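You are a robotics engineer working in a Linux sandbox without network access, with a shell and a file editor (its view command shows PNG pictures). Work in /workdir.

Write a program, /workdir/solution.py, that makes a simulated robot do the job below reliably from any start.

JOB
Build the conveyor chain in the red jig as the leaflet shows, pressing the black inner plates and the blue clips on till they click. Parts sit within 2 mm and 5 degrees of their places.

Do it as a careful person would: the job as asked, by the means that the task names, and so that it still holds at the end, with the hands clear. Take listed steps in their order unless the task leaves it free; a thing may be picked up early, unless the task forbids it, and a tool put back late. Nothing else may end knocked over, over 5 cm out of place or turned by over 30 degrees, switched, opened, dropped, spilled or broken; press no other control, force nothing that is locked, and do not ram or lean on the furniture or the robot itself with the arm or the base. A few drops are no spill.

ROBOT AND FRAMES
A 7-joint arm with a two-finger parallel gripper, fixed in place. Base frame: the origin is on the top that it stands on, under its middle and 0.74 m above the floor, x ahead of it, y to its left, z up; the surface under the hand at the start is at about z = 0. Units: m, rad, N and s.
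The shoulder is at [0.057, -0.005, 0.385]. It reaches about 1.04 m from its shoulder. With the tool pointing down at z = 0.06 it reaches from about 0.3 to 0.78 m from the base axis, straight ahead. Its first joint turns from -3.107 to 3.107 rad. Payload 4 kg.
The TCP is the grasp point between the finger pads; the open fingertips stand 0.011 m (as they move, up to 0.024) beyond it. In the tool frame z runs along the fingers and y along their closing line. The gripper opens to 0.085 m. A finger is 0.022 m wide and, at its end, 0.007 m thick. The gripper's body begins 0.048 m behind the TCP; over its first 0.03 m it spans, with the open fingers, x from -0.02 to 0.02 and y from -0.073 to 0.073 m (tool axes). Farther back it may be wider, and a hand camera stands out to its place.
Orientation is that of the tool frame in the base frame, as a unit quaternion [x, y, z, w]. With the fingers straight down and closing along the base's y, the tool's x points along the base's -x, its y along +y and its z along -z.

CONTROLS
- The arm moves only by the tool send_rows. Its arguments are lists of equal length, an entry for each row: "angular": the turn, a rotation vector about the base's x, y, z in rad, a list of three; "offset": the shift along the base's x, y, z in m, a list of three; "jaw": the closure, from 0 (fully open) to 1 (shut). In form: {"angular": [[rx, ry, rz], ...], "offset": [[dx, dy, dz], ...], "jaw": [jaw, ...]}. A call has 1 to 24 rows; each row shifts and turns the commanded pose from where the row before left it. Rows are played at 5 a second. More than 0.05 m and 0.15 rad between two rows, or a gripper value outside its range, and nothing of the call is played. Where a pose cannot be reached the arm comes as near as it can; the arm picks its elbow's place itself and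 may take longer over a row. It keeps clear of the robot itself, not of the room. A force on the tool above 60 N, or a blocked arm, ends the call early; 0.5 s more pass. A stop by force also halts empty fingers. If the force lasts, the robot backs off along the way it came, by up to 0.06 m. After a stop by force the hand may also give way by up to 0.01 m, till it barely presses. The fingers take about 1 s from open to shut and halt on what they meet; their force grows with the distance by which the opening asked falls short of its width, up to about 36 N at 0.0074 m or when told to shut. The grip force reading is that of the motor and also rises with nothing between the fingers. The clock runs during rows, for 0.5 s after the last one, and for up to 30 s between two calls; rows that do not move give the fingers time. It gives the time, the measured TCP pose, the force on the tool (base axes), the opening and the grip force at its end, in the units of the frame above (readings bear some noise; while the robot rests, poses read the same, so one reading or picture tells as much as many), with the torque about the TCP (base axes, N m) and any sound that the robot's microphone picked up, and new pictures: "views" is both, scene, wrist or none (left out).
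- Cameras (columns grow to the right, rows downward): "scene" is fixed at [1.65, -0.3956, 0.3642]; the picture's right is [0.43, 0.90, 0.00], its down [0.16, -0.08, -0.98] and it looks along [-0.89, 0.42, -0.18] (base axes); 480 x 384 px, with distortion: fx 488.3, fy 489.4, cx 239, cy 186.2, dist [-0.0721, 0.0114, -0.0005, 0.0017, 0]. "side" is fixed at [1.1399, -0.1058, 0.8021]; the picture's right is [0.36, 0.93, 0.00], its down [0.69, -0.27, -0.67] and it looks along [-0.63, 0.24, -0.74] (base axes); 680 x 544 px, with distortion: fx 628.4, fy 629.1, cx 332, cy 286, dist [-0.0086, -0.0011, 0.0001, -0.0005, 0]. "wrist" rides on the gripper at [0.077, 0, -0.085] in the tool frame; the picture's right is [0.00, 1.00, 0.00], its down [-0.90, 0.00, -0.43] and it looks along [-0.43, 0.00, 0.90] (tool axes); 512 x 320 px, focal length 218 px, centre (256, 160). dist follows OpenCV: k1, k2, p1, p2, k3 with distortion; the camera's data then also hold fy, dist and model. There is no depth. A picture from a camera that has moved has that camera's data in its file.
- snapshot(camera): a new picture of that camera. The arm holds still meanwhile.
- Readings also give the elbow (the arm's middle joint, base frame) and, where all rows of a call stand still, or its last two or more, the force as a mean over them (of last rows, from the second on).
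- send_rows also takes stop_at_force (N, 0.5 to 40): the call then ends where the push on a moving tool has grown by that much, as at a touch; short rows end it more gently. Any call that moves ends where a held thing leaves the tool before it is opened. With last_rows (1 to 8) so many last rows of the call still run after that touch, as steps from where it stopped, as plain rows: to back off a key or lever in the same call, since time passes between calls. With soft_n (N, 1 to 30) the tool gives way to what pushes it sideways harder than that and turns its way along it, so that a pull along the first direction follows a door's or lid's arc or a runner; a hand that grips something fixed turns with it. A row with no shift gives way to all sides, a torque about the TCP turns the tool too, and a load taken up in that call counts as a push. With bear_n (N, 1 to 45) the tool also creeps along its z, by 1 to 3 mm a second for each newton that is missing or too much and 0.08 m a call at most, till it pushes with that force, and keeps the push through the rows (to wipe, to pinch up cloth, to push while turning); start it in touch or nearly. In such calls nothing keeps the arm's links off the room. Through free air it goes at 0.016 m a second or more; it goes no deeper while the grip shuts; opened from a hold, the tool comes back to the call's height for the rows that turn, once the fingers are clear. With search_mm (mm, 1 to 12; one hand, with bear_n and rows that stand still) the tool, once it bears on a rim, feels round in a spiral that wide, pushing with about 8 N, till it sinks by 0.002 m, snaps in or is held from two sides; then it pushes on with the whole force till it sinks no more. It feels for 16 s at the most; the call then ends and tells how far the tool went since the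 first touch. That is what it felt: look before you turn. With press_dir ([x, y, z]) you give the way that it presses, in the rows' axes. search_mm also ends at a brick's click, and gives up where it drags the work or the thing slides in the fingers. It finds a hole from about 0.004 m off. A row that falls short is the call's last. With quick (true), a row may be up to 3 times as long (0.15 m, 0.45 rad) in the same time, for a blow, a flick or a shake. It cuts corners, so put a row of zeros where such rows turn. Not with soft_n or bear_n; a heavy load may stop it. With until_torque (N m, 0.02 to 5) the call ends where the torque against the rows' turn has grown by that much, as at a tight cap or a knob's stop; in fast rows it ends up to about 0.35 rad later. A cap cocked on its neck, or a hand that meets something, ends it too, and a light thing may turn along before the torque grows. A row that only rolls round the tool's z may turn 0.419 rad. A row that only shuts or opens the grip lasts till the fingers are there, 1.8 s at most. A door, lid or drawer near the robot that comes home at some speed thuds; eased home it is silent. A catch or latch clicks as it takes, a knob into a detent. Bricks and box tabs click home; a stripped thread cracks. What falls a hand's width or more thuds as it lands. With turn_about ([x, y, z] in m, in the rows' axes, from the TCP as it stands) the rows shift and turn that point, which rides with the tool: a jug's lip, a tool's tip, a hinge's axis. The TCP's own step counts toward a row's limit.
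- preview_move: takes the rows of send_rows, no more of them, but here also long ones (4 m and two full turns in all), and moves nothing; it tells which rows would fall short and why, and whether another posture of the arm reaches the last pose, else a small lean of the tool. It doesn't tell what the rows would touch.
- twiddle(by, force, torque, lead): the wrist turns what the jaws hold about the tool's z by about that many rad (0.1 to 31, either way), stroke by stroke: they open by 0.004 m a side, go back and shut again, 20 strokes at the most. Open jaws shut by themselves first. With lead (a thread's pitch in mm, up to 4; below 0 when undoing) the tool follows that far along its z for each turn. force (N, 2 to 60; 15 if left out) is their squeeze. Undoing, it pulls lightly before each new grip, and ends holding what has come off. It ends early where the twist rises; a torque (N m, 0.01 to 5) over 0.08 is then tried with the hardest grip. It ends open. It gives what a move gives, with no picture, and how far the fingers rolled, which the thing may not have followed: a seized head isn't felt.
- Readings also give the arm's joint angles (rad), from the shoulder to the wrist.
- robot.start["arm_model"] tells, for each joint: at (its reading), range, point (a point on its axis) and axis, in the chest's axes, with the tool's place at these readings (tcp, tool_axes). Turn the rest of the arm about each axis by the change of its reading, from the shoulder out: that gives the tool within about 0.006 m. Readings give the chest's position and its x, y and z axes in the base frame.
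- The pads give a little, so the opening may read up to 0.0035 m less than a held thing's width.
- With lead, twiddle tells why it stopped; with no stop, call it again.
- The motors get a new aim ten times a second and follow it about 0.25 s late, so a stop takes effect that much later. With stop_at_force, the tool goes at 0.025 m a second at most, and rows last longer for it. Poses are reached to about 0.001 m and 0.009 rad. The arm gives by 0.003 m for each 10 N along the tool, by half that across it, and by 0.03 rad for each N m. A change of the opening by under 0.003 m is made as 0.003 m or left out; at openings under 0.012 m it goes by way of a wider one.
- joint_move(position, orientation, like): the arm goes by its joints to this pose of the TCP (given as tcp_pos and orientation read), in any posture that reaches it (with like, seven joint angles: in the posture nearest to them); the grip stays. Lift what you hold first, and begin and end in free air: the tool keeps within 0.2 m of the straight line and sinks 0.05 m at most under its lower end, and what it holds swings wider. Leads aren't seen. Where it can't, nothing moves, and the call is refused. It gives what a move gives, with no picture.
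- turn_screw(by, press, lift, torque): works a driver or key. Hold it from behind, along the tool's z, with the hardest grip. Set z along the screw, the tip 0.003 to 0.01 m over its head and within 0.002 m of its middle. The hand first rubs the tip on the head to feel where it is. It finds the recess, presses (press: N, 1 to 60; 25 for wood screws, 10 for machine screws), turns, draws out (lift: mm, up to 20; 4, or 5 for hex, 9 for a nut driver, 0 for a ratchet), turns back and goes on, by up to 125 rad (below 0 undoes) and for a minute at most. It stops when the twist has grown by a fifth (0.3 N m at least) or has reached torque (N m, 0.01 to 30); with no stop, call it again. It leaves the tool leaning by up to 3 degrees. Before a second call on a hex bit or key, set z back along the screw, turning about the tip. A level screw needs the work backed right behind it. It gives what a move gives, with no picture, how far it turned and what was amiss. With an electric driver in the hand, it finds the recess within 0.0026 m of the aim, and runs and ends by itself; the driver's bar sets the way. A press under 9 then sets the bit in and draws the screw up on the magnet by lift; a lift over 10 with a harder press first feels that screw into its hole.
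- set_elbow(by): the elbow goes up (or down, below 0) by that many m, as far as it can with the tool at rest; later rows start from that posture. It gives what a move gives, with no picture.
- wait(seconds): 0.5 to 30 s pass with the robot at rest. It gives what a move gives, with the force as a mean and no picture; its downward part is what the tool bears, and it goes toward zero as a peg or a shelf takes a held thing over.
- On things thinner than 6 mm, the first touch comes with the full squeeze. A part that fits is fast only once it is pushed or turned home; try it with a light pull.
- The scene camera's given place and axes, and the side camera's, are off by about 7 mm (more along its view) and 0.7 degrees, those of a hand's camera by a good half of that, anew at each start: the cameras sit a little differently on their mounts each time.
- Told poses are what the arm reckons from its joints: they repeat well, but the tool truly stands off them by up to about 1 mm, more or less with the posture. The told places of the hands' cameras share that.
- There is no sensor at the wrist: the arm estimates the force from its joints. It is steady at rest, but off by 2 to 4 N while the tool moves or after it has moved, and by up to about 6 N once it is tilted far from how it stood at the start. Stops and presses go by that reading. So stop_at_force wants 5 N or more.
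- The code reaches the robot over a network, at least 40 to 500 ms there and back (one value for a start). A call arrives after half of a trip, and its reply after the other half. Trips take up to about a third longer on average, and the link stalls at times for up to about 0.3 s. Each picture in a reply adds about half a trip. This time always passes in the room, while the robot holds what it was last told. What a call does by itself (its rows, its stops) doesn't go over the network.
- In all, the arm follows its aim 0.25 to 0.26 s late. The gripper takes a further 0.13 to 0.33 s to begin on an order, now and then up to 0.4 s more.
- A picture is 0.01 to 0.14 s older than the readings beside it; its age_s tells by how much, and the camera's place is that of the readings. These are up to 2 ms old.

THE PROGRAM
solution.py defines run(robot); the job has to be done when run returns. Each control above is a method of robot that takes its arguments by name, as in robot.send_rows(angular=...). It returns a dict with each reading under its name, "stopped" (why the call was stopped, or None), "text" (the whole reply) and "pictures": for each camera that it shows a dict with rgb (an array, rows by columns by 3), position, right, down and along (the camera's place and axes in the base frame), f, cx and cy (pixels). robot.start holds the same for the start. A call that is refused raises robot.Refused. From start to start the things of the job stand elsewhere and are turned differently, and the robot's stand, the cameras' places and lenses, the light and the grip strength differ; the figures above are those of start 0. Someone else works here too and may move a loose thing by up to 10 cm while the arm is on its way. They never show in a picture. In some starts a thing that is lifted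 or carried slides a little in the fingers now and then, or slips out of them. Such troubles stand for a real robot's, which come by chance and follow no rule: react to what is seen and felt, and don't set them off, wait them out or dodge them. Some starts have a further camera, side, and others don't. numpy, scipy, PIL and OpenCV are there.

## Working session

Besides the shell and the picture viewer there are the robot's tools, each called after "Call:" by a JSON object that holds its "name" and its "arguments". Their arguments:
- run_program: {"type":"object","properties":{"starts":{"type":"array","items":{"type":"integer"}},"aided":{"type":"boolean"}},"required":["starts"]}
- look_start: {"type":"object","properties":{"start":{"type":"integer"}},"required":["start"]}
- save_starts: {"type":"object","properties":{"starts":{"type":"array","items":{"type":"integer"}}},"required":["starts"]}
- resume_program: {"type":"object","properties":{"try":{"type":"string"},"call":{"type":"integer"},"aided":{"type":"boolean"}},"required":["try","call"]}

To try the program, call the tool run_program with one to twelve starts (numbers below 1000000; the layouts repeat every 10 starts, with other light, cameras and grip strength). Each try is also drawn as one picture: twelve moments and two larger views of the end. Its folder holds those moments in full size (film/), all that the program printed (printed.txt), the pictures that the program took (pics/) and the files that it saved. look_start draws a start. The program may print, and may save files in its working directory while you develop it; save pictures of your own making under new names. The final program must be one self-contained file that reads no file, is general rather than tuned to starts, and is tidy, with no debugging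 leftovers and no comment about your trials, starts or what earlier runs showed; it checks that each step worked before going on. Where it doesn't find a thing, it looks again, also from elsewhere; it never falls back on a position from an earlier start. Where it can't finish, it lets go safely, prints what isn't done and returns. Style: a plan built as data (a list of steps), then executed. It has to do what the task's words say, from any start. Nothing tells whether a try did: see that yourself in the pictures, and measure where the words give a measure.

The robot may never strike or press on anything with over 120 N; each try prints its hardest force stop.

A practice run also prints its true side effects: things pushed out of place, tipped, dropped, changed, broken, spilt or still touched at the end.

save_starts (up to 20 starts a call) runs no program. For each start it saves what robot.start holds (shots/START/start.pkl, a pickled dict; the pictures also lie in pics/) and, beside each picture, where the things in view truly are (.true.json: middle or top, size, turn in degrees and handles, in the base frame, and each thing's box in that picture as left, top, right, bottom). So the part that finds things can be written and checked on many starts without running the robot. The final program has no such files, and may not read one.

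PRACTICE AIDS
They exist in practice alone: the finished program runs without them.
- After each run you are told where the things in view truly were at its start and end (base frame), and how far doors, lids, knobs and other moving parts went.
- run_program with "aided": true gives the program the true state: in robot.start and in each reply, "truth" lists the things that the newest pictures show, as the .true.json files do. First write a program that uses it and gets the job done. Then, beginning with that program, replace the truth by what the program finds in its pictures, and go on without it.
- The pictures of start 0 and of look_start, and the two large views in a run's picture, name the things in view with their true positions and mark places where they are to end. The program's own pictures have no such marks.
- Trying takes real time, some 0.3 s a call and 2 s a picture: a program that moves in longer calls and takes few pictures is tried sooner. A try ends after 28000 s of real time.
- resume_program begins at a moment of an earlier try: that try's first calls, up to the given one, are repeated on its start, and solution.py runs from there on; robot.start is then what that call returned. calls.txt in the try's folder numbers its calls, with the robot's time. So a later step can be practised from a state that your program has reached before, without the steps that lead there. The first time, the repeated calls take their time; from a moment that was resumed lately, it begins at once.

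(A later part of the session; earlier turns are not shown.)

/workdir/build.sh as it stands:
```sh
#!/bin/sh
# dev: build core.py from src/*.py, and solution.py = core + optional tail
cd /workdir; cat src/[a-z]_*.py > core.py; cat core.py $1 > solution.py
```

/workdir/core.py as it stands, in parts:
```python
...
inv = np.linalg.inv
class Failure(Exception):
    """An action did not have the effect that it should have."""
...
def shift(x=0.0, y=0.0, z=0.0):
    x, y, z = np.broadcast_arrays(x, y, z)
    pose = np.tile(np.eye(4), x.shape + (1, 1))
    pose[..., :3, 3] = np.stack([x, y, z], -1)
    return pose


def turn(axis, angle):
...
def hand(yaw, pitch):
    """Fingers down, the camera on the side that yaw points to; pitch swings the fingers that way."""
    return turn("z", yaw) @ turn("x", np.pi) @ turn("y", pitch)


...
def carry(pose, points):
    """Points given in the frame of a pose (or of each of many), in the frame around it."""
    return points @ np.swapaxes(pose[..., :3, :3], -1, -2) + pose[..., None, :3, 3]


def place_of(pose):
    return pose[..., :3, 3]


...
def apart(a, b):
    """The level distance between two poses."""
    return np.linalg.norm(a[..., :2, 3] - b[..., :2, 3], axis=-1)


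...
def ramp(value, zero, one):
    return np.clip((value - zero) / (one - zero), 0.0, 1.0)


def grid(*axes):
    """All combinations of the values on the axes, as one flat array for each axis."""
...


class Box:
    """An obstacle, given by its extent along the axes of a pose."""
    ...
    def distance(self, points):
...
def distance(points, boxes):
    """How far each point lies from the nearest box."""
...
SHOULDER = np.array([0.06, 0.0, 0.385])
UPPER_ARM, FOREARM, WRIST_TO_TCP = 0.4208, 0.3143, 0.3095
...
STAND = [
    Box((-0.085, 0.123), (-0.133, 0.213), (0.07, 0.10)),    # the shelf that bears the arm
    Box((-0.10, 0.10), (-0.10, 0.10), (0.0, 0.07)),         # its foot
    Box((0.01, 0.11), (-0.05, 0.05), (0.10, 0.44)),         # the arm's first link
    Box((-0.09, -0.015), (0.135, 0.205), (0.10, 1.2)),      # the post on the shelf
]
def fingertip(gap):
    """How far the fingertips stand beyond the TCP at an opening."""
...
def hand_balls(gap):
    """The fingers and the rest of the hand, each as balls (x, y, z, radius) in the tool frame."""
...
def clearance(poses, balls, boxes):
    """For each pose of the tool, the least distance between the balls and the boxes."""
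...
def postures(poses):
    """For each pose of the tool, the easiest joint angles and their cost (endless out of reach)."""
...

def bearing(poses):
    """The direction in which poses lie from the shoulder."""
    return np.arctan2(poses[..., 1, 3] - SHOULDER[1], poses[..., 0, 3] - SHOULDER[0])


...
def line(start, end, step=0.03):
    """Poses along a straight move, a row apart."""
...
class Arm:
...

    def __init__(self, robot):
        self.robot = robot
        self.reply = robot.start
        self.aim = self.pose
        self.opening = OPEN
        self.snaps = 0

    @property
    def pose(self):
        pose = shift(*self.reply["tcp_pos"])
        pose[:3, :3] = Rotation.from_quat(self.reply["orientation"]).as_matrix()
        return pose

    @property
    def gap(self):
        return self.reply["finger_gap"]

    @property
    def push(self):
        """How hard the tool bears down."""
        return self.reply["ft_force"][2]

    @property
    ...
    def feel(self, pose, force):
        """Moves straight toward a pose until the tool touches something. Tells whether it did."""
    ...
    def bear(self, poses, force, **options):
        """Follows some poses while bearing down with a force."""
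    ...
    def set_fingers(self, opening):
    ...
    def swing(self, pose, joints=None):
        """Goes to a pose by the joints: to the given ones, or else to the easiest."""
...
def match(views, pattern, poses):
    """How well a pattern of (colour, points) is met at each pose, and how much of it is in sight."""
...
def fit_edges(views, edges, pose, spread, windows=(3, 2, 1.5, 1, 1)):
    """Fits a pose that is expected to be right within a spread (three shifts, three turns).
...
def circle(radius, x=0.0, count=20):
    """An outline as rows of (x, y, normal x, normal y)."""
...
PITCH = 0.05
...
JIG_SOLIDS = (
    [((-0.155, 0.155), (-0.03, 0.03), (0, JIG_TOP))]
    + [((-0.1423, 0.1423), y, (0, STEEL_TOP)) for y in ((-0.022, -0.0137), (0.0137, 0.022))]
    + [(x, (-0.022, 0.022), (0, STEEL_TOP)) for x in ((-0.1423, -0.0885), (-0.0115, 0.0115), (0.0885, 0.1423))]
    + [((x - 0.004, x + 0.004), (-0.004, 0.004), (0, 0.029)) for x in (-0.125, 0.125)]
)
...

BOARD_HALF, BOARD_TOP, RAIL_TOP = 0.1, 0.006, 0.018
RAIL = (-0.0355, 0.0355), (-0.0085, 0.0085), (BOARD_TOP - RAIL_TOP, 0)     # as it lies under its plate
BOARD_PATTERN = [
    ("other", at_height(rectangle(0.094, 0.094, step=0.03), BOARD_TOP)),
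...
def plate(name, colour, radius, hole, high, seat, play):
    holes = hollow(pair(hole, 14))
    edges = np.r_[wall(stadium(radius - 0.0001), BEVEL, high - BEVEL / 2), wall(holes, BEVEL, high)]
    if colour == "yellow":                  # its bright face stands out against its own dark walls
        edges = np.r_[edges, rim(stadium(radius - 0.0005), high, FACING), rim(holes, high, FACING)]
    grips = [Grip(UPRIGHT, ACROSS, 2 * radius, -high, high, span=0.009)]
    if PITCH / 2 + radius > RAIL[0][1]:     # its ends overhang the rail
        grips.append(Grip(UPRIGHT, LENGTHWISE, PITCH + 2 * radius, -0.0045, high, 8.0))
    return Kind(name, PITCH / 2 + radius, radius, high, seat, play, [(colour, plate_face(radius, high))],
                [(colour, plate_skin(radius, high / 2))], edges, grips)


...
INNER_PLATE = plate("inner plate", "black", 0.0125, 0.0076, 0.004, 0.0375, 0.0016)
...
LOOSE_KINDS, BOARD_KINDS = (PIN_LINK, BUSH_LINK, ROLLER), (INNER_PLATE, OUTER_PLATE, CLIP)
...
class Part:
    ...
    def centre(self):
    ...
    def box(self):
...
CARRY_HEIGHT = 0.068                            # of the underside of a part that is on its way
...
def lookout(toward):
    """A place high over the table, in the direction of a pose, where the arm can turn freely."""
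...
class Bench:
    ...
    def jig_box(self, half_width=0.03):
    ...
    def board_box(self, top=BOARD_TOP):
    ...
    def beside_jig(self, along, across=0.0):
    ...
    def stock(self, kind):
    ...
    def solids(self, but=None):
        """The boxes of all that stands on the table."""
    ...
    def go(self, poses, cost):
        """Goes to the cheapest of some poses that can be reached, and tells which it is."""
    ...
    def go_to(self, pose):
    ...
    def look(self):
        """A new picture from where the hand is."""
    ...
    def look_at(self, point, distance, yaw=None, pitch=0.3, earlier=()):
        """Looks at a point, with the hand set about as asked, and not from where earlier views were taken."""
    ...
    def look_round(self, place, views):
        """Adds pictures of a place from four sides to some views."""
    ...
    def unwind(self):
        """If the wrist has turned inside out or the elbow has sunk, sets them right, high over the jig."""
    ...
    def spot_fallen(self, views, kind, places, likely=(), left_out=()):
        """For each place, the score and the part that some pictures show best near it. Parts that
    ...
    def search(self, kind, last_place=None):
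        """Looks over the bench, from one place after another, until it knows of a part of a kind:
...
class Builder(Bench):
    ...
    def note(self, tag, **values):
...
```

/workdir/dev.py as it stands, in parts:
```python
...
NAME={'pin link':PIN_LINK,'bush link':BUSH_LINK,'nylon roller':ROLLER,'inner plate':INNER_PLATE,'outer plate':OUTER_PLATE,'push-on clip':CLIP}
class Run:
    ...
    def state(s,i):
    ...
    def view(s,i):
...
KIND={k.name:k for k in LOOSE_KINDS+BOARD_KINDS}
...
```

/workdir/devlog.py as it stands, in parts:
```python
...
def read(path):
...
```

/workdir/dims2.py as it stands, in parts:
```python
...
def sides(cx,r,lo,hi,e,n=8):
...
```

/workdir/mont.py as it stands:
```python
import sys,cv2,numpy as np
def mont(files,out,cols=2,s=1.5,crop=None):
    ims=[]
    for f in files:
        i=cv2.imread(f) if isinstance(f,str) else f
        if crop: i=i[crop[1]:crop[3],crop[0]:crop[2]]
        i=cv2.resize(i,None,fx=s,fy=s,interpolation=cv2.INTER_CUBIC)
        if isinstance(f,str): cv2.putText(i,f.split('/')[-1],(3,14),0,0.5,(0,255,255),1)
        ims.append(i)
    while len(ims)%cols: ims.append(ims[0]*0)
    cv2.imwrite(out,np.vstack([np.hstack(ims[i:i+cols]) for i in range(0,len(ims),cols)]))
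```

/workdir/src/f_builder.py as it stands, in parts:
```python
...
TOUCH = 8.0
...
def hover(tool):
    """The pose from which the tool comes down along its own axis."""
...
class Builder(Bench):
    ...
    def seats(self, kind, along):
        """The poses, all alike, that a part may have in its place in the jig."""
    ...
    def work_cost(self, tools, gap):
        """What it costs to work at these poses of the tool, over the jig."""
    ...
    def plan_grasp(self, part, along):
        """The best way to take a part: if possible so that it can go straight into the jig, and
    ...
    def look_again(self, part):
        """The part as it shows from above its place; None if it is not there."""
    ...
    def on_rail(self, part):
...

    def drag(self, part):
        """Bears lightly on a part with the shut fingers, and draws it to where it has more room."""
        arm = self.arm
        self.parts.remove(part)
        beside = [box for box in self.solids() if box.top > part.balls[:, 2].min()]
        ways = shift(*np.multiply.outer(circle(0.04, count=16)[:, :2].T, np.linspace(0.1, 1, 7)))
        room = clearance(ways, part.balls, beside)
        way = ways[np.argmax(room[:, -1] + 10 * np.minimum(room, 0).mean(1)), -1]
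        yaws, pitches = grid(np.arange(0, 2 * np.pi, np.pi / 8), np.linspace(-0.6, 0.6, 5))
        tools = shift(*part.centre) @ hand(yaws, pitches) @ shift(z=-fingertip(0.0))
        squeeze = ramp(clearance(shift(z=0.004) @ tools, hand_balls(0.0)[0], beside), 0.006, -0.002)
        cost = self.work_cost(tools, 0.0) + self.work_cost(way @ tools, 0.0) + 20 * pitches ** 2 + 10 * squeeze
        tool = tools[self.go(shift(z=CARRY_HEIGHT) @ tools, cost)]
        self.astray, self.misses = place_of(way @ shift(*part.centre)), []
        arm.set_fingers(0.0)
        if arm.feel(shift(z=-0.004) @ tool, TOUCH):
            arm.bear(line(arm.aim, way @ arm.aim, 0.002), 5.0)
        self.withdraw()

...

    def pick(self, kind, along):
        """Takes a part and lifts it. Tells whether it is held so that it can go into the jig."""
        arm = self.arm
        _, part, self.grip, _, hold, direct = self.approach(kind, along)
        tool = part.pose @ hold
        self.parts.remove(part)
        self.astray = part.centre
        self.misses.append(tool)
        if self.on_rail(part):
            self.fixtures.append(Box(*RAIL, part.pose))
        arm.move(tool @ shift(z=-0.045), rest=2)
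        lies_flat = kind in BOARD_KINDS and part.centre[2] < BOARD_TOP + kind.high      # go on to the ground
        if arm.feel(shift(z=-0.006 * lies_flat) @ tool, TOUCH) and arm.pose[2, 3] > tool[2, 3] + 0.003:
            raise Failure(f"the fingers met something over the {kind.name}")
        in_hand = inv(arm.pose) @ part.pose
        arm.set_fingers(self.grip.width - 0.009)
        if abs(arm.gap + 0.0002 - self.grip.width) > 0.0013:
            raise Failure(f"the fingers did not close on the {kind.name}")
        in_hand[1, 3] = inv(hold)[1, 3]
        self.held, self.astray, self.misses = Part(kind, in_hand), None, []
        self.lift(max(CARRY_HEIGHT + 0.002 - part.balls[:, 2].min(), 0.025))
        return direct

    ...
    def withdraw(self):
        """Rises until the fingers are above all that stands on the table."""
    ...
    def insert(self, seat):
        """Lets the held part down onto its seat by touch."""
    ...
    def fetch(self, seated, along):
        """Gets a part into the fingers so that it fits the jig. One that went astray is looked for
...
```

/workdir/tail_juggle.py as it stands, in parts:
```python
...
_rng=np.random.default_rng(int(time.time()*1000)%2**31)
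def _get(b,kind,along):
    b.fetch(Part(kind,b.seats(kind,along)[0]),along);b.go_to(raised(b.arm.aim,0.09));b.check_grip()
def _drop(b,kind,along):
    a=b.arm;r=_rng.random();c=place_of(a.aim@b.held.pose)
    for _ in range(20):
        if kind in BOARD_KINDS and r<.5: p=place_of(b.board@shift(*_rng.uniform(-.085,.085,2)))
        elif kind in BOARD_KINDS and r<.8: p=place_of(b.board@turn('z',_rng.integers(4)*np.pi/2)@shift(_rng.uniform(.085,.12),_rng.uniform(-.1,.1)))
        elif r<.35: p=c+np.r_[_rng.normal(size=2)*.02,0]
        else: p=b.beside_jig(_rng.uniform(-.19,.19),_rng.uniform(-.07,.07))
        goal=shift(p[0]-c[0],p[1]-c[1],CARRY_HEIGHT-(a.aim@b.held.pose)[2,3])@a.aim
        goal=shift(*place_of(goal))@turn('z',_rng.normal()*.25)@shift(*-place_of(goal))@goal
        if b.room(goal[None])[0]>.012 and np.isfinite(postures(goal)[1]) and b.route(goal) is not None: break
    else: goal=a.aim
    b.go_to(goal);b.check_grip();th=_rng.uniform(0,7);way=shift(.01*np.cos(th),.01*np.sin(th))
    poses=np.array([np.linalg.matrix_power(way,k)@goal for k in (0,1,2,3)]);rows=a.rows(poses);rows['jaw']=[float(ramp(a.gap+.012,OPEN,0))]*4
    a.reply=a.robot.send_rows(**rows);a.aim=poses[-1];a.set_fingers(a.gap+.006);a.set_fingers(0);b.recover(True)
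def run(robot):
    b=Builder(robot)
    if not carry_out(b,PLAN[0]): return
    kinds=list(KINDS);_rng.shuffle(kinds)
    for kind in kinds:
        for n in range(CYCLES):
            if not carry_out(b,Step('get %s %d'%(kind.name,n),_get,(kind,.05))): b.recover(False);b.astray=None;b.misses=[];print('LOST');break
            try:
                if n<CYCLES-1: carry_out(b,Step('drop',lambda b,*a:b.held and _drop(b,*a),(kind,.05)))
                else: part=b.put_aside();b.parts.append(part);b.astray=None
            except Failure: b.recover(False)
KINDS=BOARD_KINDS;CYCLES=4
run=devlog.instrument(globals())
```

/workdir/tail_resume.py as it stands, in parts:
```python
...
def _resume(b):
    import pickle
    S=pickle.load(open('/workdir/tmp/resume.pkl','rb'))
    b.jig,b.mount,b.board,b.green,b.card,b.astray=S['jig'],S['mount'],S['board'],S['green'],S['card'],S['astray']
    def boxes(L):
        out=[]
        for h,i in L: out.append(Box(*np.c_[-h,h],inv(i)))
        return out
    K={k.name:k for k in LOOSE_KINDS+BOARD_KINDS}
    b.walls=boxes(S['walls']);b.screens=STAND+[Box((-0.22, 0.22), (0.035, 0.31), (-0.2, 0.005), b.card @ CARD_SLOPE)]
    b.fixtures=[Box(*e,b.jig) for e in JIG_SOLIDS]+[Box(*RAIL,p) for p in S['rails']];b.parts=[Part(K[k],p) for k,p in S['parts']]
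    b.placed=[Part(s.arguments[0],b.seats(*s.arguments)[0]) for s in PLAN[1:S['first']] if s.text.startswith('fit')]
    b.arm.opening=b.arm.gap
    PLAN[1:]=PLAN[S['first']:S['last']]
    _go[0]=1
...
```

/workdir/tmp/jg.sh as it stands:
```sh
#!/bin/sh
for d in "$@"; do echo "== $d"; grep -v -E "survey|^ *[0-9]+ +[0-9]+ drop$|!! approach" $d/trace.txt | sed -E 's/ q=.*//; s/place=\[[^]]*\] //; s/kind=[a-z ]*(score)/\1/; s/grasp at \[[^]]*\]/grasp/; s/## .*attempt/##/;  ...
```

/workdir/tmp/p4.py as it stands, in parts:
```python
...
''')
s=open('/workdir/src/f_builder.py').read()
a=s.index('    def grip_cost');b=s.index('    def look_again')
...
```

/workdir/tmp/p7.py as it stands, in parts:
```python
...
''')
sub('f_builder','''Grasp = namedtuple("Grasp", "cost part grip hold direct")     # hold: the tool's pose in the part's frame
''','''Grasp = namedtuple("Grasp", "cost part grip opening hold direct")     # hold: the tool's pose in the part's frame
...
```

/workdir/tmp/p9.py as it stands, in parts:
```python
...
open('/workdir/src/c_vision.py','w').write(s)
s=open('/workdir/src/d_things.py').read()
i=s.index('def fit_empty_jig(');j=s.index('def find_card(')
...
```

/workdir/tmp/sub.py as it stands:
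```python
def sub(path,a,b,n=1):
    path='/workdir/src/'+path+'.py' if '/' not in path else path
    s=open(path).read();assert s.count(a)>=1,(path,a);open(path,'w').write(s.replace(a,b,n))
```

```bash
cd /workdir && export OMP_NUM_THREADS=1 && python3 - <<'EOF'
import sys;sys.path.insert(0,'tmp')
from sub import sub
sub('d_things','''BOARD_HALF, BOARD_TOP, RAIL_TOP = 0.1, 0.006, 0.018
RAIL = (-0.0355, 0.0355), (-0.0085, 0.0085), (BOARD_TOP - RAIL_TOP, 0)     # as it lies under its plate
''','''BOARD_HALF, BOARD_TOP, RAIL_HALF, RAIL_TOP = 0.1, 0.008, 0.0355, 0.018
''')
sub('d_things','if PITCH / 2 + radius > RAIL[0][1]: ','if PITCH / 2 + radius > RAIL_HALF:  ')
sub('d_things','''    @property
    def balls(self):''','''    @property
    def rail(self):
        """What a plate rests on while it lies on the board."""
        half = self.kind.wide - 0.004
        return Box((-RAIL_HALF, RAIL_HALF), (-half, half), (BOARD_TOP - RAIL_TOP, 0), self.pose)

    @property
    def balls(self):''')
sub('f_builder','''        if self.on_rail(part):
            self.fixtures.append(Box(*RAIL, part.pose))
''','')
sub('f_builder','''        in_hand[1, 3] = inv(hold)[1, 3]
''','''        if self.on_rail(part):
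            self.fixtures.append(part.rail)
        in_hand[1, 3] = inv(hold)[1, 3]
''')
sub('f_builder','part.centre[2] < BOARD_TOP + kind.high      # go on to the ground','part.centre[2] < BOARD_TOP + 0.003      # go on to the ground')
s=open('src/f_builder.py').read()
a=s.index('    def drag(self, part):');b=s.index('    def pick(self, kind, along):')
s=s[:a]+'''    def plan_drag(self, part):
        """Poses of the shut fingers on a part, for each the shift that gives the part most room, and their costs."""
        beside = [box for box in self.solids() if box.top > part.balls[:, 2].min()]
        lengths = np.arange(0.004, 0.062, 0.004)
        ways = shift(*np.multiply.outer(circle(1.0, count=24)[:, :2].T, lengths))
        points = carry(ways, part.balls[:, :3])
        room, to_board = distance(points, beside).min(-1), self.board_box(top=0.1).distance(points)
        blocked = np.cumsum(ramp(room, 0.002, 0.0), axis=1)
        room = np.where(to_board.max(-1) > 0.008, np.minimum(room, to_board.min(-1)), room)
        cost = (15 * ramp(room, 0.025, 0.0) + 3 * blocked + 30 * lengths)[:, 5::3].ravel()
        ways = ways[:, 5::3].reshape(-1, 1, 4, 4)
        yaws, pitches = grid(np.arange(0, 2 * np.pi, np.pi / 6), np.linspace(-0.6, 0.6, 5))
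        tools = shift(*part.centre) @ hand(yaws, pitches) @ shift(z=-fingertip(0.0))
        cost = cost[:, None] + self.work_cost(tools, 0.0) + self.work_cost(ways @ tools, 0.0) + 20 * pitches ** 2
        cost += 10 * ramp(clearance(shift(z=0.004) @ tools, hand_balls(0.0)[0], beside), 0.006, -0.002)
        return tools, ways[cost.argmin(0), 0], cost.min(0)

    def drag(self, part):
        """Bears lightly on a part that the fingers can't get round, and draws it into the open."""
        arm = self.arm
        self.parts.remove(part)
        tools, ways, cost = self.plan_drag(part)
        best = self.go(shift(z=CARRY_HEIGHT) @ tools, cost)
        self.astray, self.misses = part.centre + place_of(ways[best]), []
        arm.set_fingers(0.0)
        if arm.feel(shift(z=-0.004) @ tools[best], TOUCH):
            arm.bear(np.concatenate([[arm.aim] * 6, line(arm.aim, ways[best] @ arm.aim, 0.0035)]), TOUCH)
        self.withdraw()

    def approach(self, kind, along):
        """Brings the open fingers over a part (the fallen one, if there is one); gives the grasp."""
        seat, last_place = self.jig @ shift(along), None
        for _ in range(6):
            self.unwind()
            self.search(kind, last_place)
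            choice = [self.fallen] if self.fallen in self.stock(kind) else self.stock(kind)
            grasp = min((self.plan_grasp(part, along) for part in choice),
                        key=lambda grasp: grasp.cost + 8 * apart(grasp.part.pose, seat))
            part, last_place = grasp.part, grasp.part.centre
            leans = kind in BOARD_KINDS and not part.level and part.centre[2] < RAIL_TOP
            if (leans or len(self.misses) > 1 or np.isinf(grasp.cost)) and not self.on_rail(part):
                self.drag(part)
                raise Failure(f"the {kind.name} had to be drawn into the open first")
            if np.isinf(grasp.cost):
                self.parts.remove(part)
                self.astray = part.centre
                raise Failure(f"the {kind.name} lies where the fingers cannot take it")
            self.arm.opening = grasp.opening
            self.go_to(hover(part.pose @ grasp.hold))
            if part is self.fallen or not part.level:
                return grasp
            part = self.look_again(part)
            others = [box for other in self.parts if other is not part for box in other.boxes] + STAND
            if part and clearance(part.pose @ grasp.hold, hand_balls(self.arm.gap)[0], others) > -0.001:
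                return grasp._replace(part=part)
        raise Failure(f"the {kind.name} is not where it was seen")

'''+s[b:]
open('src/f_builder.py','w').write(s)
sub('b_arm','''def bearing(poses):''','''def tool_at(joints):
    """The pose of the tool at some joint angles."""
    q = np.moveaxis(joints, -1, 0)
    elbow = shift(*SHOULDER) @ turn("z", q[0]) @ turn("y", q[1]) @ shift(z=UPPER_ARM)
    wrist = elbow @ turn("z", -q[2]) @ turn("y", q[3]) @ shift(z=FOREARM)
    return wrist @ turn("z", -q[4]) @ turn("y", q[5]) @ turn("z", np.pi - q[6]) @ shift(z=WRIST_TO_TCP)


def bearing(poses):''')
sub('tail_resume.py'.join(['/workdir/','']),"Box(*RAIL,p)","Part(INNER_PLATE,p).rail")
EOF
./build.sh; python3 - <<'EOF'
from dev import *
R=Run('runs/027_start67');b=R.b;R.state(542);q=b.arm.joints;high=lookout(b.jig)@hand(0,.3);g=postures(high)[0];print(q,g)
S=np.linspace(q,g,9);print(place_of(tool_at(S)),b.room(tool_at(S)),b.arm.pose[:3,3])
# how often does unwind's swing get refused?
EOF
grep -c . runs/027_start67/calls.txt; sed -n '540,546p' runs/027_start67/calls.txt; cat tmp/mkfall.py tmp/evfall.py
```

```text
[-0.429  0.955 -2.093  1.824 -2.04  -1.698  2.028] [ 0.492  0.018  0.     1.844  0.     0.98  -0.   ]
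[[0.426 0.204 0.411]
 [0.498 0.293 0.415]
 [0.547 0.372 0.443]
 [0.556 0.441 0.476]
 [0.529 0.486 0.489]
 [0.489 0.491 0.474]
 [0.456 0.44  0.443]
 [0.436 0.335 0.419]
 [0.413 0.189 0.42 ]] [0.267 0.304 0.29  0.242 0.197 0.195 0.242 0.307 0.252] [0.413 0.189 0.42 ]
543
540 1255.9 s send_rows
541 1258.3 s send_rows
542 1261.4 s send_rows
543 1264.7 s send_rows
"usage: mkfall.py OUT RUNS : picture sets of look_round (and of whole searches) with what was known and the truth"
import sys;sys.path.insert(0,'/workdir');sys.path.insert(0,'/workdir/tmp')
from dev import *
from fall3 import restore
import pickle
D=[]
for d in sys.argv[2:]:
  R=Run(d);seen=[];last=0
  for n in R.notes:
    if n['tag']!='fallen': continue
    P=[p for p in R.pics if p<=n['call']];new=[p for p in P if p>last];last=n['call']
    sets=[('round',P[-4:])]
    if len(new)>=12 and not any(m['tag']!='fallen' and P[-14]<=m['call']<=n['call'] for m in R.notes): sets.append(('bench',P[-14:-4]))
    for typ,I in sets:
      key=(typ,n['kind'],len(n['placed']),tuple(np.round(n['place']/.06)) if typ=='round' else 0)
      if key in seen: continue
      seen.append(key);restore(R,n);b=R.b;K=KIND[n['kind']];V=[R.view(i) for i in I]
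      T={tuple(np.round(t['centre'],2)):t for v in V for t in v.truth if NAME.get(t['name']) is K and all(np.linalg.norm(t['centre']-p.centre)>.008 for p in b.placed+b.parts)}
      D.append(dict(name='%s:%d'%(d[5:].replace('_start','/'),n['call']),typ=typ,kind=K.name,pics=[(R.calls[v.call]['reply']['wrist'],v.tool,v.gap) for v in V],green=b.green,mount=b.mount,jig=b.jig,board=b.board,walls=b.walls,screens=b.screens,
        parts=[(p.kind.name,p.pose) for p in b.parts],placed=[(p.kind.name,p.pose) for p in b.placed],place=n['place'],likely=n['likely'],truth=list(T.values()),old=n['score']))
for e in D:
    for p in e['pics']: p[0].pop('png',None)
pickle.dump(D,open(sys.argv[1],'wb'));print(len(D),sum(e['typ']=='bench' for e in D))
"usage: evfall.py PKL [typ|ids] : spot_fallen against the truth"
import sys;sys.path.insert(0,'/workdir')
from dev import *
import pickle,multiprocessing as mp
D=pickle.load(open(sys.argv[1],'rb'))
def bench(e):
    class R: start=dict(tcp_pos=[.5,0,.3],orientation=[0,1,0,0])
    b=Builder(R)
    for k in('green','mount','jig','board','walls','screens'): setattr(b,k,e[k])
    b.parts=[Part(KIND[k],p) for k,p in e['parts']];b.placed=[Part(KIND[k],p) for k,p in e['placed']];b.fixtures=[Box(*x,b.jig) for x in JIG_SOLIDS]
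    V=[]
    for p,T,g in e['pics']: v=View(p,T,g,b.green);v.pose=v.told@b.mount;v.rgb=p['rgb'];V.append(v)
    return b,V
def one(i):
    e=D[i];b,V=bench(e);K=KIND[e['kind']];t0=time.time();J=lambda c:(carry(inv(b.jig),np.array([c]))[0]*1e3).round().astype(int).tolist()
    places=[e['place']] if e['typ']=='round' else [b.beside_jig(a,c) for a in(0,.2,-.2,.4,-.4) for c in(-.14,.14)]
    F=sorted(b.spot_fallen(V,K,places,e['likely'],[b.jig_box(.02)]*(e['typ']=='bench')),key=lambda f:-f[0])
    T=[t for t in e['truth'] if e['typ']=='bench' or np.abs(np.array(t['centre'])-e['place'])[:2].max()<.14]
    out=[]
    for s,P in F[:4]:
        if P is None: continue
        d=min([np.linalg.norm(t['centre']-P.centre) for t in T]+[9])
        out.append('%.2f %s'%(s,'ok%.0f'%(d*1e3) if d<.012 else str(J(P.centre)))+(' (%.2f %.2f %.2f)'%P.dbg if hasattr(P,'dbg') and e['typ']=='round' else ''))
    good=bool(out) and 'ok' in out[0]
    if len(sys.argv)>2 and sys.argv[2].isdigit() and F[0][1]:
        P=F[0][1];ims=[]
        for v in V[:4]:
            im=bgr(v,3);im[cv2.resize(v.clear,None,fx=3,fy=3)<.5]//=2;dots(v,im,P.pose,K.edges,(255,0,255),3,1);c=np.int32(3*v.pixels(carry(inv(v.pose),P.centre[None]))[0]);x,y=np.clip(c-150,0,(1536-300,960-300));ims.append(label(im[y:y+300,x:x+300].copy(),i))
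        mont(ims,'tmp/f%d.png'%i,4,1)
    return (e['typ'],'HIT' if good else 'MISS' if T else 'none',F[0][0],'%d %s %s %s t%.0f'%(i,e['name'],K.name[:5],'; '.join(out),time.time()-t0)+(' true %s %s'%(J(T[0]['centre']),T[0].get('tilt')) if T and not good else ''))
if __name__=='__main__':
    a=sys.argv[2:];sel=[int(x) for x in a] if a and a[0].isdigit() else [i for i,e in enumerate(D) if not a or e['typ']==a[0]]
    res=mp.Pool(2).map(one,sel,1)
    H=sorted(r[2] for r in res if r[:2]==('round','HIT'));print('hits',np.round(H,2))
    for r in sorted(res,key=lambda r:-r[2]):
        if r[0]=='bench' or r[1]=='MISS' or r[1]=='none' and r[2]>.28 or r[1]=='HIT' and r[2]<.6 or len(sel)<6: print(r[0],r[1],r[3])
    if a and a[0].isdigit(): mont(['tmp/f%d.png'%i for i in sel],'tmp/a.png',1,1)
```

```bash
cd /workdir && export OMP_NUM_THREADS=1 && cat > tmp/stale.py <<'EOF'
import sys;sys.path.insert(0,'/workdir')
from dev import *
A=[]
for d in sys.argv[1:]:
    R=Run(d);F=[n for n in R.notes if n['tag']=='fallen'][:16]
    for n in F:
        V=[R.view(i) for i in [p for p in R.pics if p<=n['call']][-4:]];T=[t for v in V for t in v.truth]
        for k,p in n['known']:
            K=KIND[k];P=Part(K,p)
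            if K is INNER_PLATE or np.linalg.norm(P.centre-n['place'])>.13: continue
            e=min([np.linalg.norm(t['centre']-P.centre) for t in T if NAME[t['name']] is K]+[9])
            pose,share=fit_edges(V,K.edges,p,(.0015,.0015,.0005,0,0,.03));c,sight=match(V,K.pattern[:1],pose)
            A.append((e*1e3,share,c,sight,k,d[5:],n['call']))
there=[a for a in A if a[0]<4];gone=[a for a in A if a[0]>=4]
f=lambda a:'%.0f s%.2f c%.2f v%.1f %s'%(a[0],a[1],a[2],a[3],a[4][:3])
print(len(there),'there, lowest:',' | '.join(f(a) for a in sorted(there,key=lambda a:a[1]*a[2])[:14]))
print(len(gone),'gone, highest:',' | '.join(f(a) for a in sorted(gone,key=lambda a:-a[1]*a[2])[:30]))
EOF
python3 tmp/stale.py runs/027_start6*
```

```text
58 there, lowest: 3 s0.64 c0.73 v1.0 out | 3 s0.65 c0.72 v1.0 out | 1 s0.72 c0.66 v1.0 cli | 3 s0.68 c0.73 v1.0 out | 3 s0.70 c0.72 v1.0 out | 0 s0.71 c0.72 v1.0 out | 1 s0.79 c0.68 v1.0 cli | 1 s0.77 c0.78 v1.0 bus | 2 s0.82 c0.77 v1.0 cli | 1 s0.80 c0.84 v1.0 cli | 1 s0.69 c0.97 v1.0 out | 1 s0.78 c0.86 v1.0 cli | 1 s0.73 c0.94 v1.0 out | 1 s0.83 c0.84 v1.0 cli
35 gone, highest: 9000 s0.86 c0.99 v1.0 rol | 9000 s0.87 c0.99 v1.0 rol | 9000 s0.82 c1.00 v1.0 rol | 9000 s0.86 c0.81 v1.0 bus | 9000 s0.71 c0.96 v1.0 out | 9000 s0.67 c0.98 v1.0 out | 9000 s0.61 c0.71 v1.0 out | 9000 s0.44 c0.89 v1.0 out | 10 s0.47 c0.66 v1.0 cli | 10 s0.39 c0.68 v1.0 cli | 10 s0.39 c0.64 v1.0 cli | 11 s0.40 c0.62 v1.0 cli | 9000 s0.32 c0.69 v1.0 out | 11 s0.29 c0.64 v1.0 cli | 11 s0.26 c0.67 v1.0 cli | 11 s0.33 c0.53 v1.0 out | 10 s0.44 c0.39 v1.0 cli | 8 s0.28 c0.56 v1.0 cli | 11 s0.30 c0.49 v1.0 out | 11 s0.30 c0.45 v1.0 out | 11 s0.31 c0.44 v1.0 out | 8 s0.28 c0.43 v1.0 cli | 9 s0.27 c0.41 v1.0 cli | 11 s0.30 c0.37 v1.0 out | 15 s0.45 c0.23 v1.0 cli | 8 s0.23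 c0.42 v1.0 cli | 17 s0.42 c0.23 v1.0 cli | 16 s0.50 c0.18 v1.0 cli | 17 s0.43 c0.14 v1.0 cli | 15 s0.42 c0.14 v1.0 cli
```

```bash
cd /workdir && export OMP_NUM_THREADS=1 && python3 - <<'EOF'
import sys;sys.path.insert(0,'tmp')
from sub import sub
sub('e_bench','''        views = []
        for _ in range(2):
            self.look_round(place, views)
            score, part = self.spot_fallen(views, kind, [place], likely)[0] if views else (0.0, None)
            self.note("fallen", kind=kind.name, place=place, pose=None if part is None else part.pose, score=score, views=views, solids=self.solids(), likely=likely)
            if score < 0.22 or score > 0.52 and np.linalg.norm(part.centre - place) < 0.08:
                break
            place = part.centre
        self.fallen''','''        views = self.look_round(place)
        self.parts = [part for part in self.parts      # what fell may have knocked others off their places
                      if np.linalg.norm(part.centre - place) > 0.12 or not has_moved(views, part)]
        score, part = self.spot_fallen(views, kind, [place], likely)[0]
        self.note("fallen", kind=kind.name, place=place, pose=None if part is None else part.pose, score=score, views=views, solids=self.solids(), likely=likely)
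        if score > 0.22 and (score < 0.52 or np.linalg.norm(part.centre - place) > 0.08):
            place = part.centre
            score, part = self.spot_fallen(self.look_round(place, views), kind, [place], likely)[0]
            self.note("fallen", kind=kind.name, place=place, pose=None if part is None else part.pose, score=score, views=views, solids=self.solids(), likely=likely)
        self.fallen''')
sub('e_bench','''    def look_round(self, place, views):
        """Adds pictures of a place from four sides to some views."""
        for yaw, pitch in ((-1.4, -0.25), (0, 0.85), (0, -0.25), (1.4, -0.25)):
            with suppress(Failure):
                views.append(self.look_at(place, 0.22, bearing(shift(*place)) + yaw, pitch, views))
''','''    def look_round(self, place, earlier=()):
        """Some earlier views, and new ones of a place from four sides."""
        views = list(earlier)
        for yaw, pitch in ((-1.4, -0.25), (0, 0.85), (0, -0.25), (1.4, -0.25)):
            with suppress(Failure):
                views.append(self.look_at(place, 0.22, bearing(shift(*place)) + yaw, pitch, views))
        return views or [self.look()]
''')
sub('d_things','''def rocked(seat):''','''def has_moved(views, part):
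    """Whether some pictures show that a part is not where it was."""
    kind = part.kind
    _, share = fit_edges(views, kind.edges, part.pose, (0.0015, 0.0015, 0.0005, 0, 0, 0.03))
    return share < 0.55 and match(views, kind.pattern[:1], part.pose)[1] > 0.9


def rocked(seat):''')
sub('b_arm','''        """Goes to a pose by the joints: to the given ones, or else to the easiest."""
        with suppress(self.robot.Refused):
            self.reply = self.robot.joint_move(
                position=place_of(pose).tolist(),
                orientation=Rotation.from_matrix(pose[:3, :3]).as_quat().tolist(),
                like=(postures(pose)[0] if joints is None else joints).tolist())
            self.aim = self.pose if self.reply["stopped"] else pose
''','''        """Goes to a pose by the joints: to the given ones, or else to the easiest. Tells whether it could."""
        try:
            self.reply = self.robot.joint_move(
                position=place_of(pose).tolist(),
                orientation=Rotation.from_matrix(pose[:3, :3]).as_quat().tolist(),
                like=(postures(pose)[0] if joints is None else joints).tolist())
        except self.robot.Refused:
            return False
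        self.aim = self.pose if self.reply["stopped"] else pose
        return not self.reply["stopped"]
''')
sub('e_bench','''            if arm.aim[2, 3] > 0.15:
                arm.swing(high)
''','''            if arm.aim[2, 3] > 0.15 and not arm.swing(high):
                stages = np.linspace(arm.joints, postures(high)[0], 9)[1:]
                if self.room(tool_at(stages)).min() > 0.05:
                    for joints in stages:
                        arm.swing(tool_at(joints), joints)
''')
EOF
./build.sh; cat > tmp/td.py <<'EOF'
import sys;sys.path.insert(0,'/workdir')
from dev import *
for d,c in (('027_start60',352),('027_start63',441),('027_start63',407),('027_start67',312),('027_start66',89),('027_start63',774)):
    R=Run('runs/'+d);b=R.b;n=[n for n in R.notes if n['tag']=='fallen' and n['call']==c][0];R.state(c);b.parts=[Part(KIND[k],p) for k,p in n['known']]
    b.fixtures=[Box(*x,b.jig) for x in JIG_SOLIDS]+[Part(KIND[k],p).rail for k,p in [m for m in R.notes if m['tag']=='survey'][0]['parts'] if p[2,3]>.01]
    P=Part(KIND[n['kind']],n['pose']);t0=time.time();tools,ways,cost=b.plan_drag(P);i=cost.argmin()
    print(d,c,(carry(inv(b.jig),P.centre[None])[0]*1e3).round(),'way',(inv(b.jig)[:3,:3]@place_of(ways[i])*1e3).round(),'axis',(inv(b.jig)@P.pose)[:2,0].round(2),'cost %.1f z %.2f'%(cost[i],tools[i,2,2]),'%.1fs'%(time.time()-t0))
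EOF
python3 tmp/td.py
```

```text
027_start60 352 [105. -55.   1.] way [ 19. -15.   0.] axis [ 1.   -0.05] cost 0.7 z -1.00 0.3s
027_start63 441 [-278.  189.    6.] way [ 6. 48.  0.] axis [ 0.69 -0.71] cost 10.8 z -1.00 0.3s
027_start63 407 [-292.  178.    9.] way [ 8. 59.  0.] axis [-0.64  0.76] cost 30.7 z -1.00 0.3s
027_start67 312 [-337.   41.   11.] way [22. -9.  0.] axis [ 0.96 -0.29] cost 22.1 z -0.96 0.3s
027_start66 89 [-282.   80.   17.] way [22.  9.  0.] axis [-0.68  0.73] cost 21.6 z -1.00 0.3s
027_start63 774 [-383.   56.   13.] way [22. -9.  0.] axis [-0.99  0.12] cost 24.6 z -0.96 0.3s
```

```bash
cd /workdir && export OMP_NUM_THREADS=1 && python3 - <<'EOF'
import sys;sys.path.insert(0,'tmp')
from sub import sub
s=open('src/f_builder.py').read()
a=s.index('    def plan_drag(self, part):');b=s.index('    def approach(self, kind, along):')
s=s[:a]+'''    def plan_drag(self, part):
        """Poses of the shut fingers on a part; for each the best shift into the open, and its cost."""
        beside = [box for box in self.solids() if box.top > part.balls[:, 2].min()]
        lengths = np.arange(0.0, 0.097, 0.004)
        ways = shift(*np.multiply.outer(circle(1.0, count=36)[:, :2].T, lengths))
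        points = carry(ways @ part.pose, part.kind.skin[0][1][:, :3])
        met = (distance(points, beside) == 0).sum(-1)
        on_board = self.on_board(points).mean(-1)
        around = distance(points.mean(-2), beside)
        around = np.where(on_board > 0.8, around, np.minimum(around, self.board_box(top=0.1).distance(points.mean(-2))))
        cost = 15 * ramp(around, 0.045, 0.02) + 3 * np.cumsum(met > met[:, :1], axis=1) + 5 * (0 < on_board) * (on_board < 0.8)
        cost, ways = (cost + 40 * lengths)[:, 6::3].reshape(-1, 1), ways[:, 6::3].reshape(-1, 1, 4, 4)
        yaws, pitches = grid(np.arange(0, 2 * np.pi, np.pi / 6), np.linspace(-0.6, 0.6, 5))
        tools = shift(*part.centre) @ hand(yaws, pitches) @ shift(z=-fingertip(0.0))
        cost = cost + self.work_cost(tools, 0.0) + self.work_cost(ways @ tools, 0.0) + 20 * pitches ** 2
        cost += 10 * ramp(clearance(shift(z=0.004) @ tools, hand_balls(0.0)[0], beside), 0.006, -0.002)
        return tools, place_of(ways[cost.argmin(0), 0]), cost.min(0)

    def drag(self, part):
        """Bears lightly on a part that the fingers can't get round, and draws it into the open."""
        arm = self.arm
        self.parts.remove(part)
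        tools, ways, cost = self.plan_drag(part)
        best = self.go(shift(z=CARRY_HEIGHT) @ tools, cost)
        self.astray, self.misses = part.centre + ways[best], []
        arm.set_fingers(0.0)
        if arm.feel(shift(z=-0.004) @ tools[best], TOUCH):
            for _ in range(2):
                arm.bear(np.concatenate([[arm.aim] * 4, line(arm.aim, shift(*ways[best] / 2) @ arm.aim, 0.0025)]), TOUCH)
        self.withdraw()

'''+s[b:]
open('src/f_builder.py','w').write(s)
sub('/workdir/tmp/td.py','place_of(ways[i])','ways[i]')
EOF
./build.sh; python3 tmp/td.py
python3 - <<'EOF'
s=open('/workdir/tail_juggle.py').read()
s=s.replace("""    for kind in kinds:
""","""    b.hidden=[]
    for kind in kinds:
""").replace("KINDS=BOARD_KINDS;CYCLES=4","KINDS=BOARD_KINDS;CYCLES=3")
s=s.replace("""        if kind in BOARD_KINDS and r<.5: p=place_of(b.board@shift(*_rng.uniform(-.085,.085,2)))
        elif kind in BOARD_KINDS and r<.8: p=place_of(b.board@turn('z',_rng.integers(4)*np.pi/2)@shift(_rng.uniform(.085,.12),_rng.uniform(-.1,.1)))
""","""        if kind in BOARD_KINDS:
            way=b.beside_jig(_rng.uniform(-.1,.1))-b.origin;way/=np.linalg.norm(way);p=b.origin+way*(0 if r<.35 else _rng.uniform(0,.17))+np.r_[_rng.normal(size=2)*.004,0]
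""").replace("""    b.fetch(Part(kind,b.seats(kind,along)[0]),along);""","""    b.fetch(Part(kind,b.seats(kind,along)[0]),along)
    if b.origin is None: b.origin=place_of(b.arm.aim@b.held.pose)*(1,1,0)
    """).replace("""        for n in range(CYCLES):
""","""        b.origin=None
        for n in range(CYCLES):
""").replace("CARRY_HEIGHT-(a.aim@b.held.pose)[2,3])@a.aim","CARRY_HEIGHT+.002-(a.aim@b.held.pose)[2,3])@a.aim").replace("way=shift(.01*np.cos(th),.01*np.sin(th))","way=shift(*np.multiply((np.cos(th),np.sin(th)),_rng.choice([0,.01,.02])))")
open('/workdir/tail_juggle.py','w').write(s)
EOF
./build.sh tail_juggle.py
```

```text
027_start60 352 [105. -55.   1.] way [-39. -27.   0.] axis [ 1.   -0.05] cost 1.9 z -1.00 1.0s
027_start63 441 [-278.  189.    6.] way [-12.  46.   0.] axis [ 0.69 -0.71] cost 7.3 z -1.00 1.0s
027_start63 407 [-292.  178.    9.] way [-15.  58.   0.] axis [-0.64  0.76] cost 7.3 z -1.00 1.0s
027_start67 312 [-337.   41.   11.] way [-93.  25.   0.] axis [ 0.96 -0.29] cost 14.0 z -0.96 0.9s
027_start66 89 [-282.   80.   17.] way [-2. 24.  0.] axis [-0.68  0.73] cost 26.8 z -1.00 1.0s
027_start63 774 [-383.   56.   13.] way [-81.  22.   0.] axis [-0.99  0.12] cost 13.0 z -1.00 0.9s
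```

```bash
cd /workdir && python3 - <<'EOF'
import sys;sys.path.insert(0,'tmp')
from sub import sub
sub('f_builder','''        on_board = self.on_board(points).mean(-1)
        around = distance(points.mean(-2), beside)
        around = np.where(on_board > 0.8, around, np.minimum(around, self.board_box(top=0.1).distance(points.mean(-2))))
        cost = 15 * ramp(around, 0.045, 0.02) + 3 * np.cumsum(met > met[:, :1], axis=1) + 5 * (0 < on_board) * (on_board < 0.8)
        cost, ways = (cost + 40 * lengths)[:, 6::3].reshape(-1, 1), ways[:, 6::3].reshape(-1, 1, 4, 4)
''','''        middles, on_board = points.mean(-2), self.on_board(points).mean(-1)
        around = np.where(on_board > 0.8, distance(middles, beside), distance(middles, beside + [self.board_box(0.1)]))
        cost = 15 * ramp(around, 0.045, 0.02) + 5 * (0 < on_board) * (on_board < 0.8) + 40 * lengths
        cost += 3 * np.cumsum(met > met[:, :1], axis=1) + 20 * self.jig_box().distance(middles)
        cost, ways = cost[:, 6::3].reshape(-1, 1), ways[:, 6::3].reshape(-1, 1, 4, 4)
''')
EOF
./build.sh tail_juggle.py; OMP_NUM_THREADS=1 python3 tmp/td.py
```

```text
027_start60 352 [105. -55.   1.] way [-39. -27.   0.] axis [ 1.   -0.05] cost 3.0 z -1.00 1.1s
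027_start63 441 [-278.  189.    6.] way [-12.  46.   0.] axis [ 0.69 -0.71] cost 12.2 z -1.00 0.9s
027_start63 407 [-292.  178.    9.] way [-15.  58.   0.] axis [-0.64  0.76] cost 12.4 z -1.00 1.0s
027_start67 312 [-337.   41.   11.] way [-93.  25.   0.] axis [ 0.96 -0.29] cost 19.6 z -0.96 0.9s
027_start66 89 [-282.   80.   17.] way [ 22. -10.   0.] axis [-0.68  0.73] cost 29.7 z -1.00 1.0s
027_start63 774 [-383.   56.   13.] way [-81.  22.   0.] axis [-0.99  0.12] cost 19.2 z -1.00 0.9s
```

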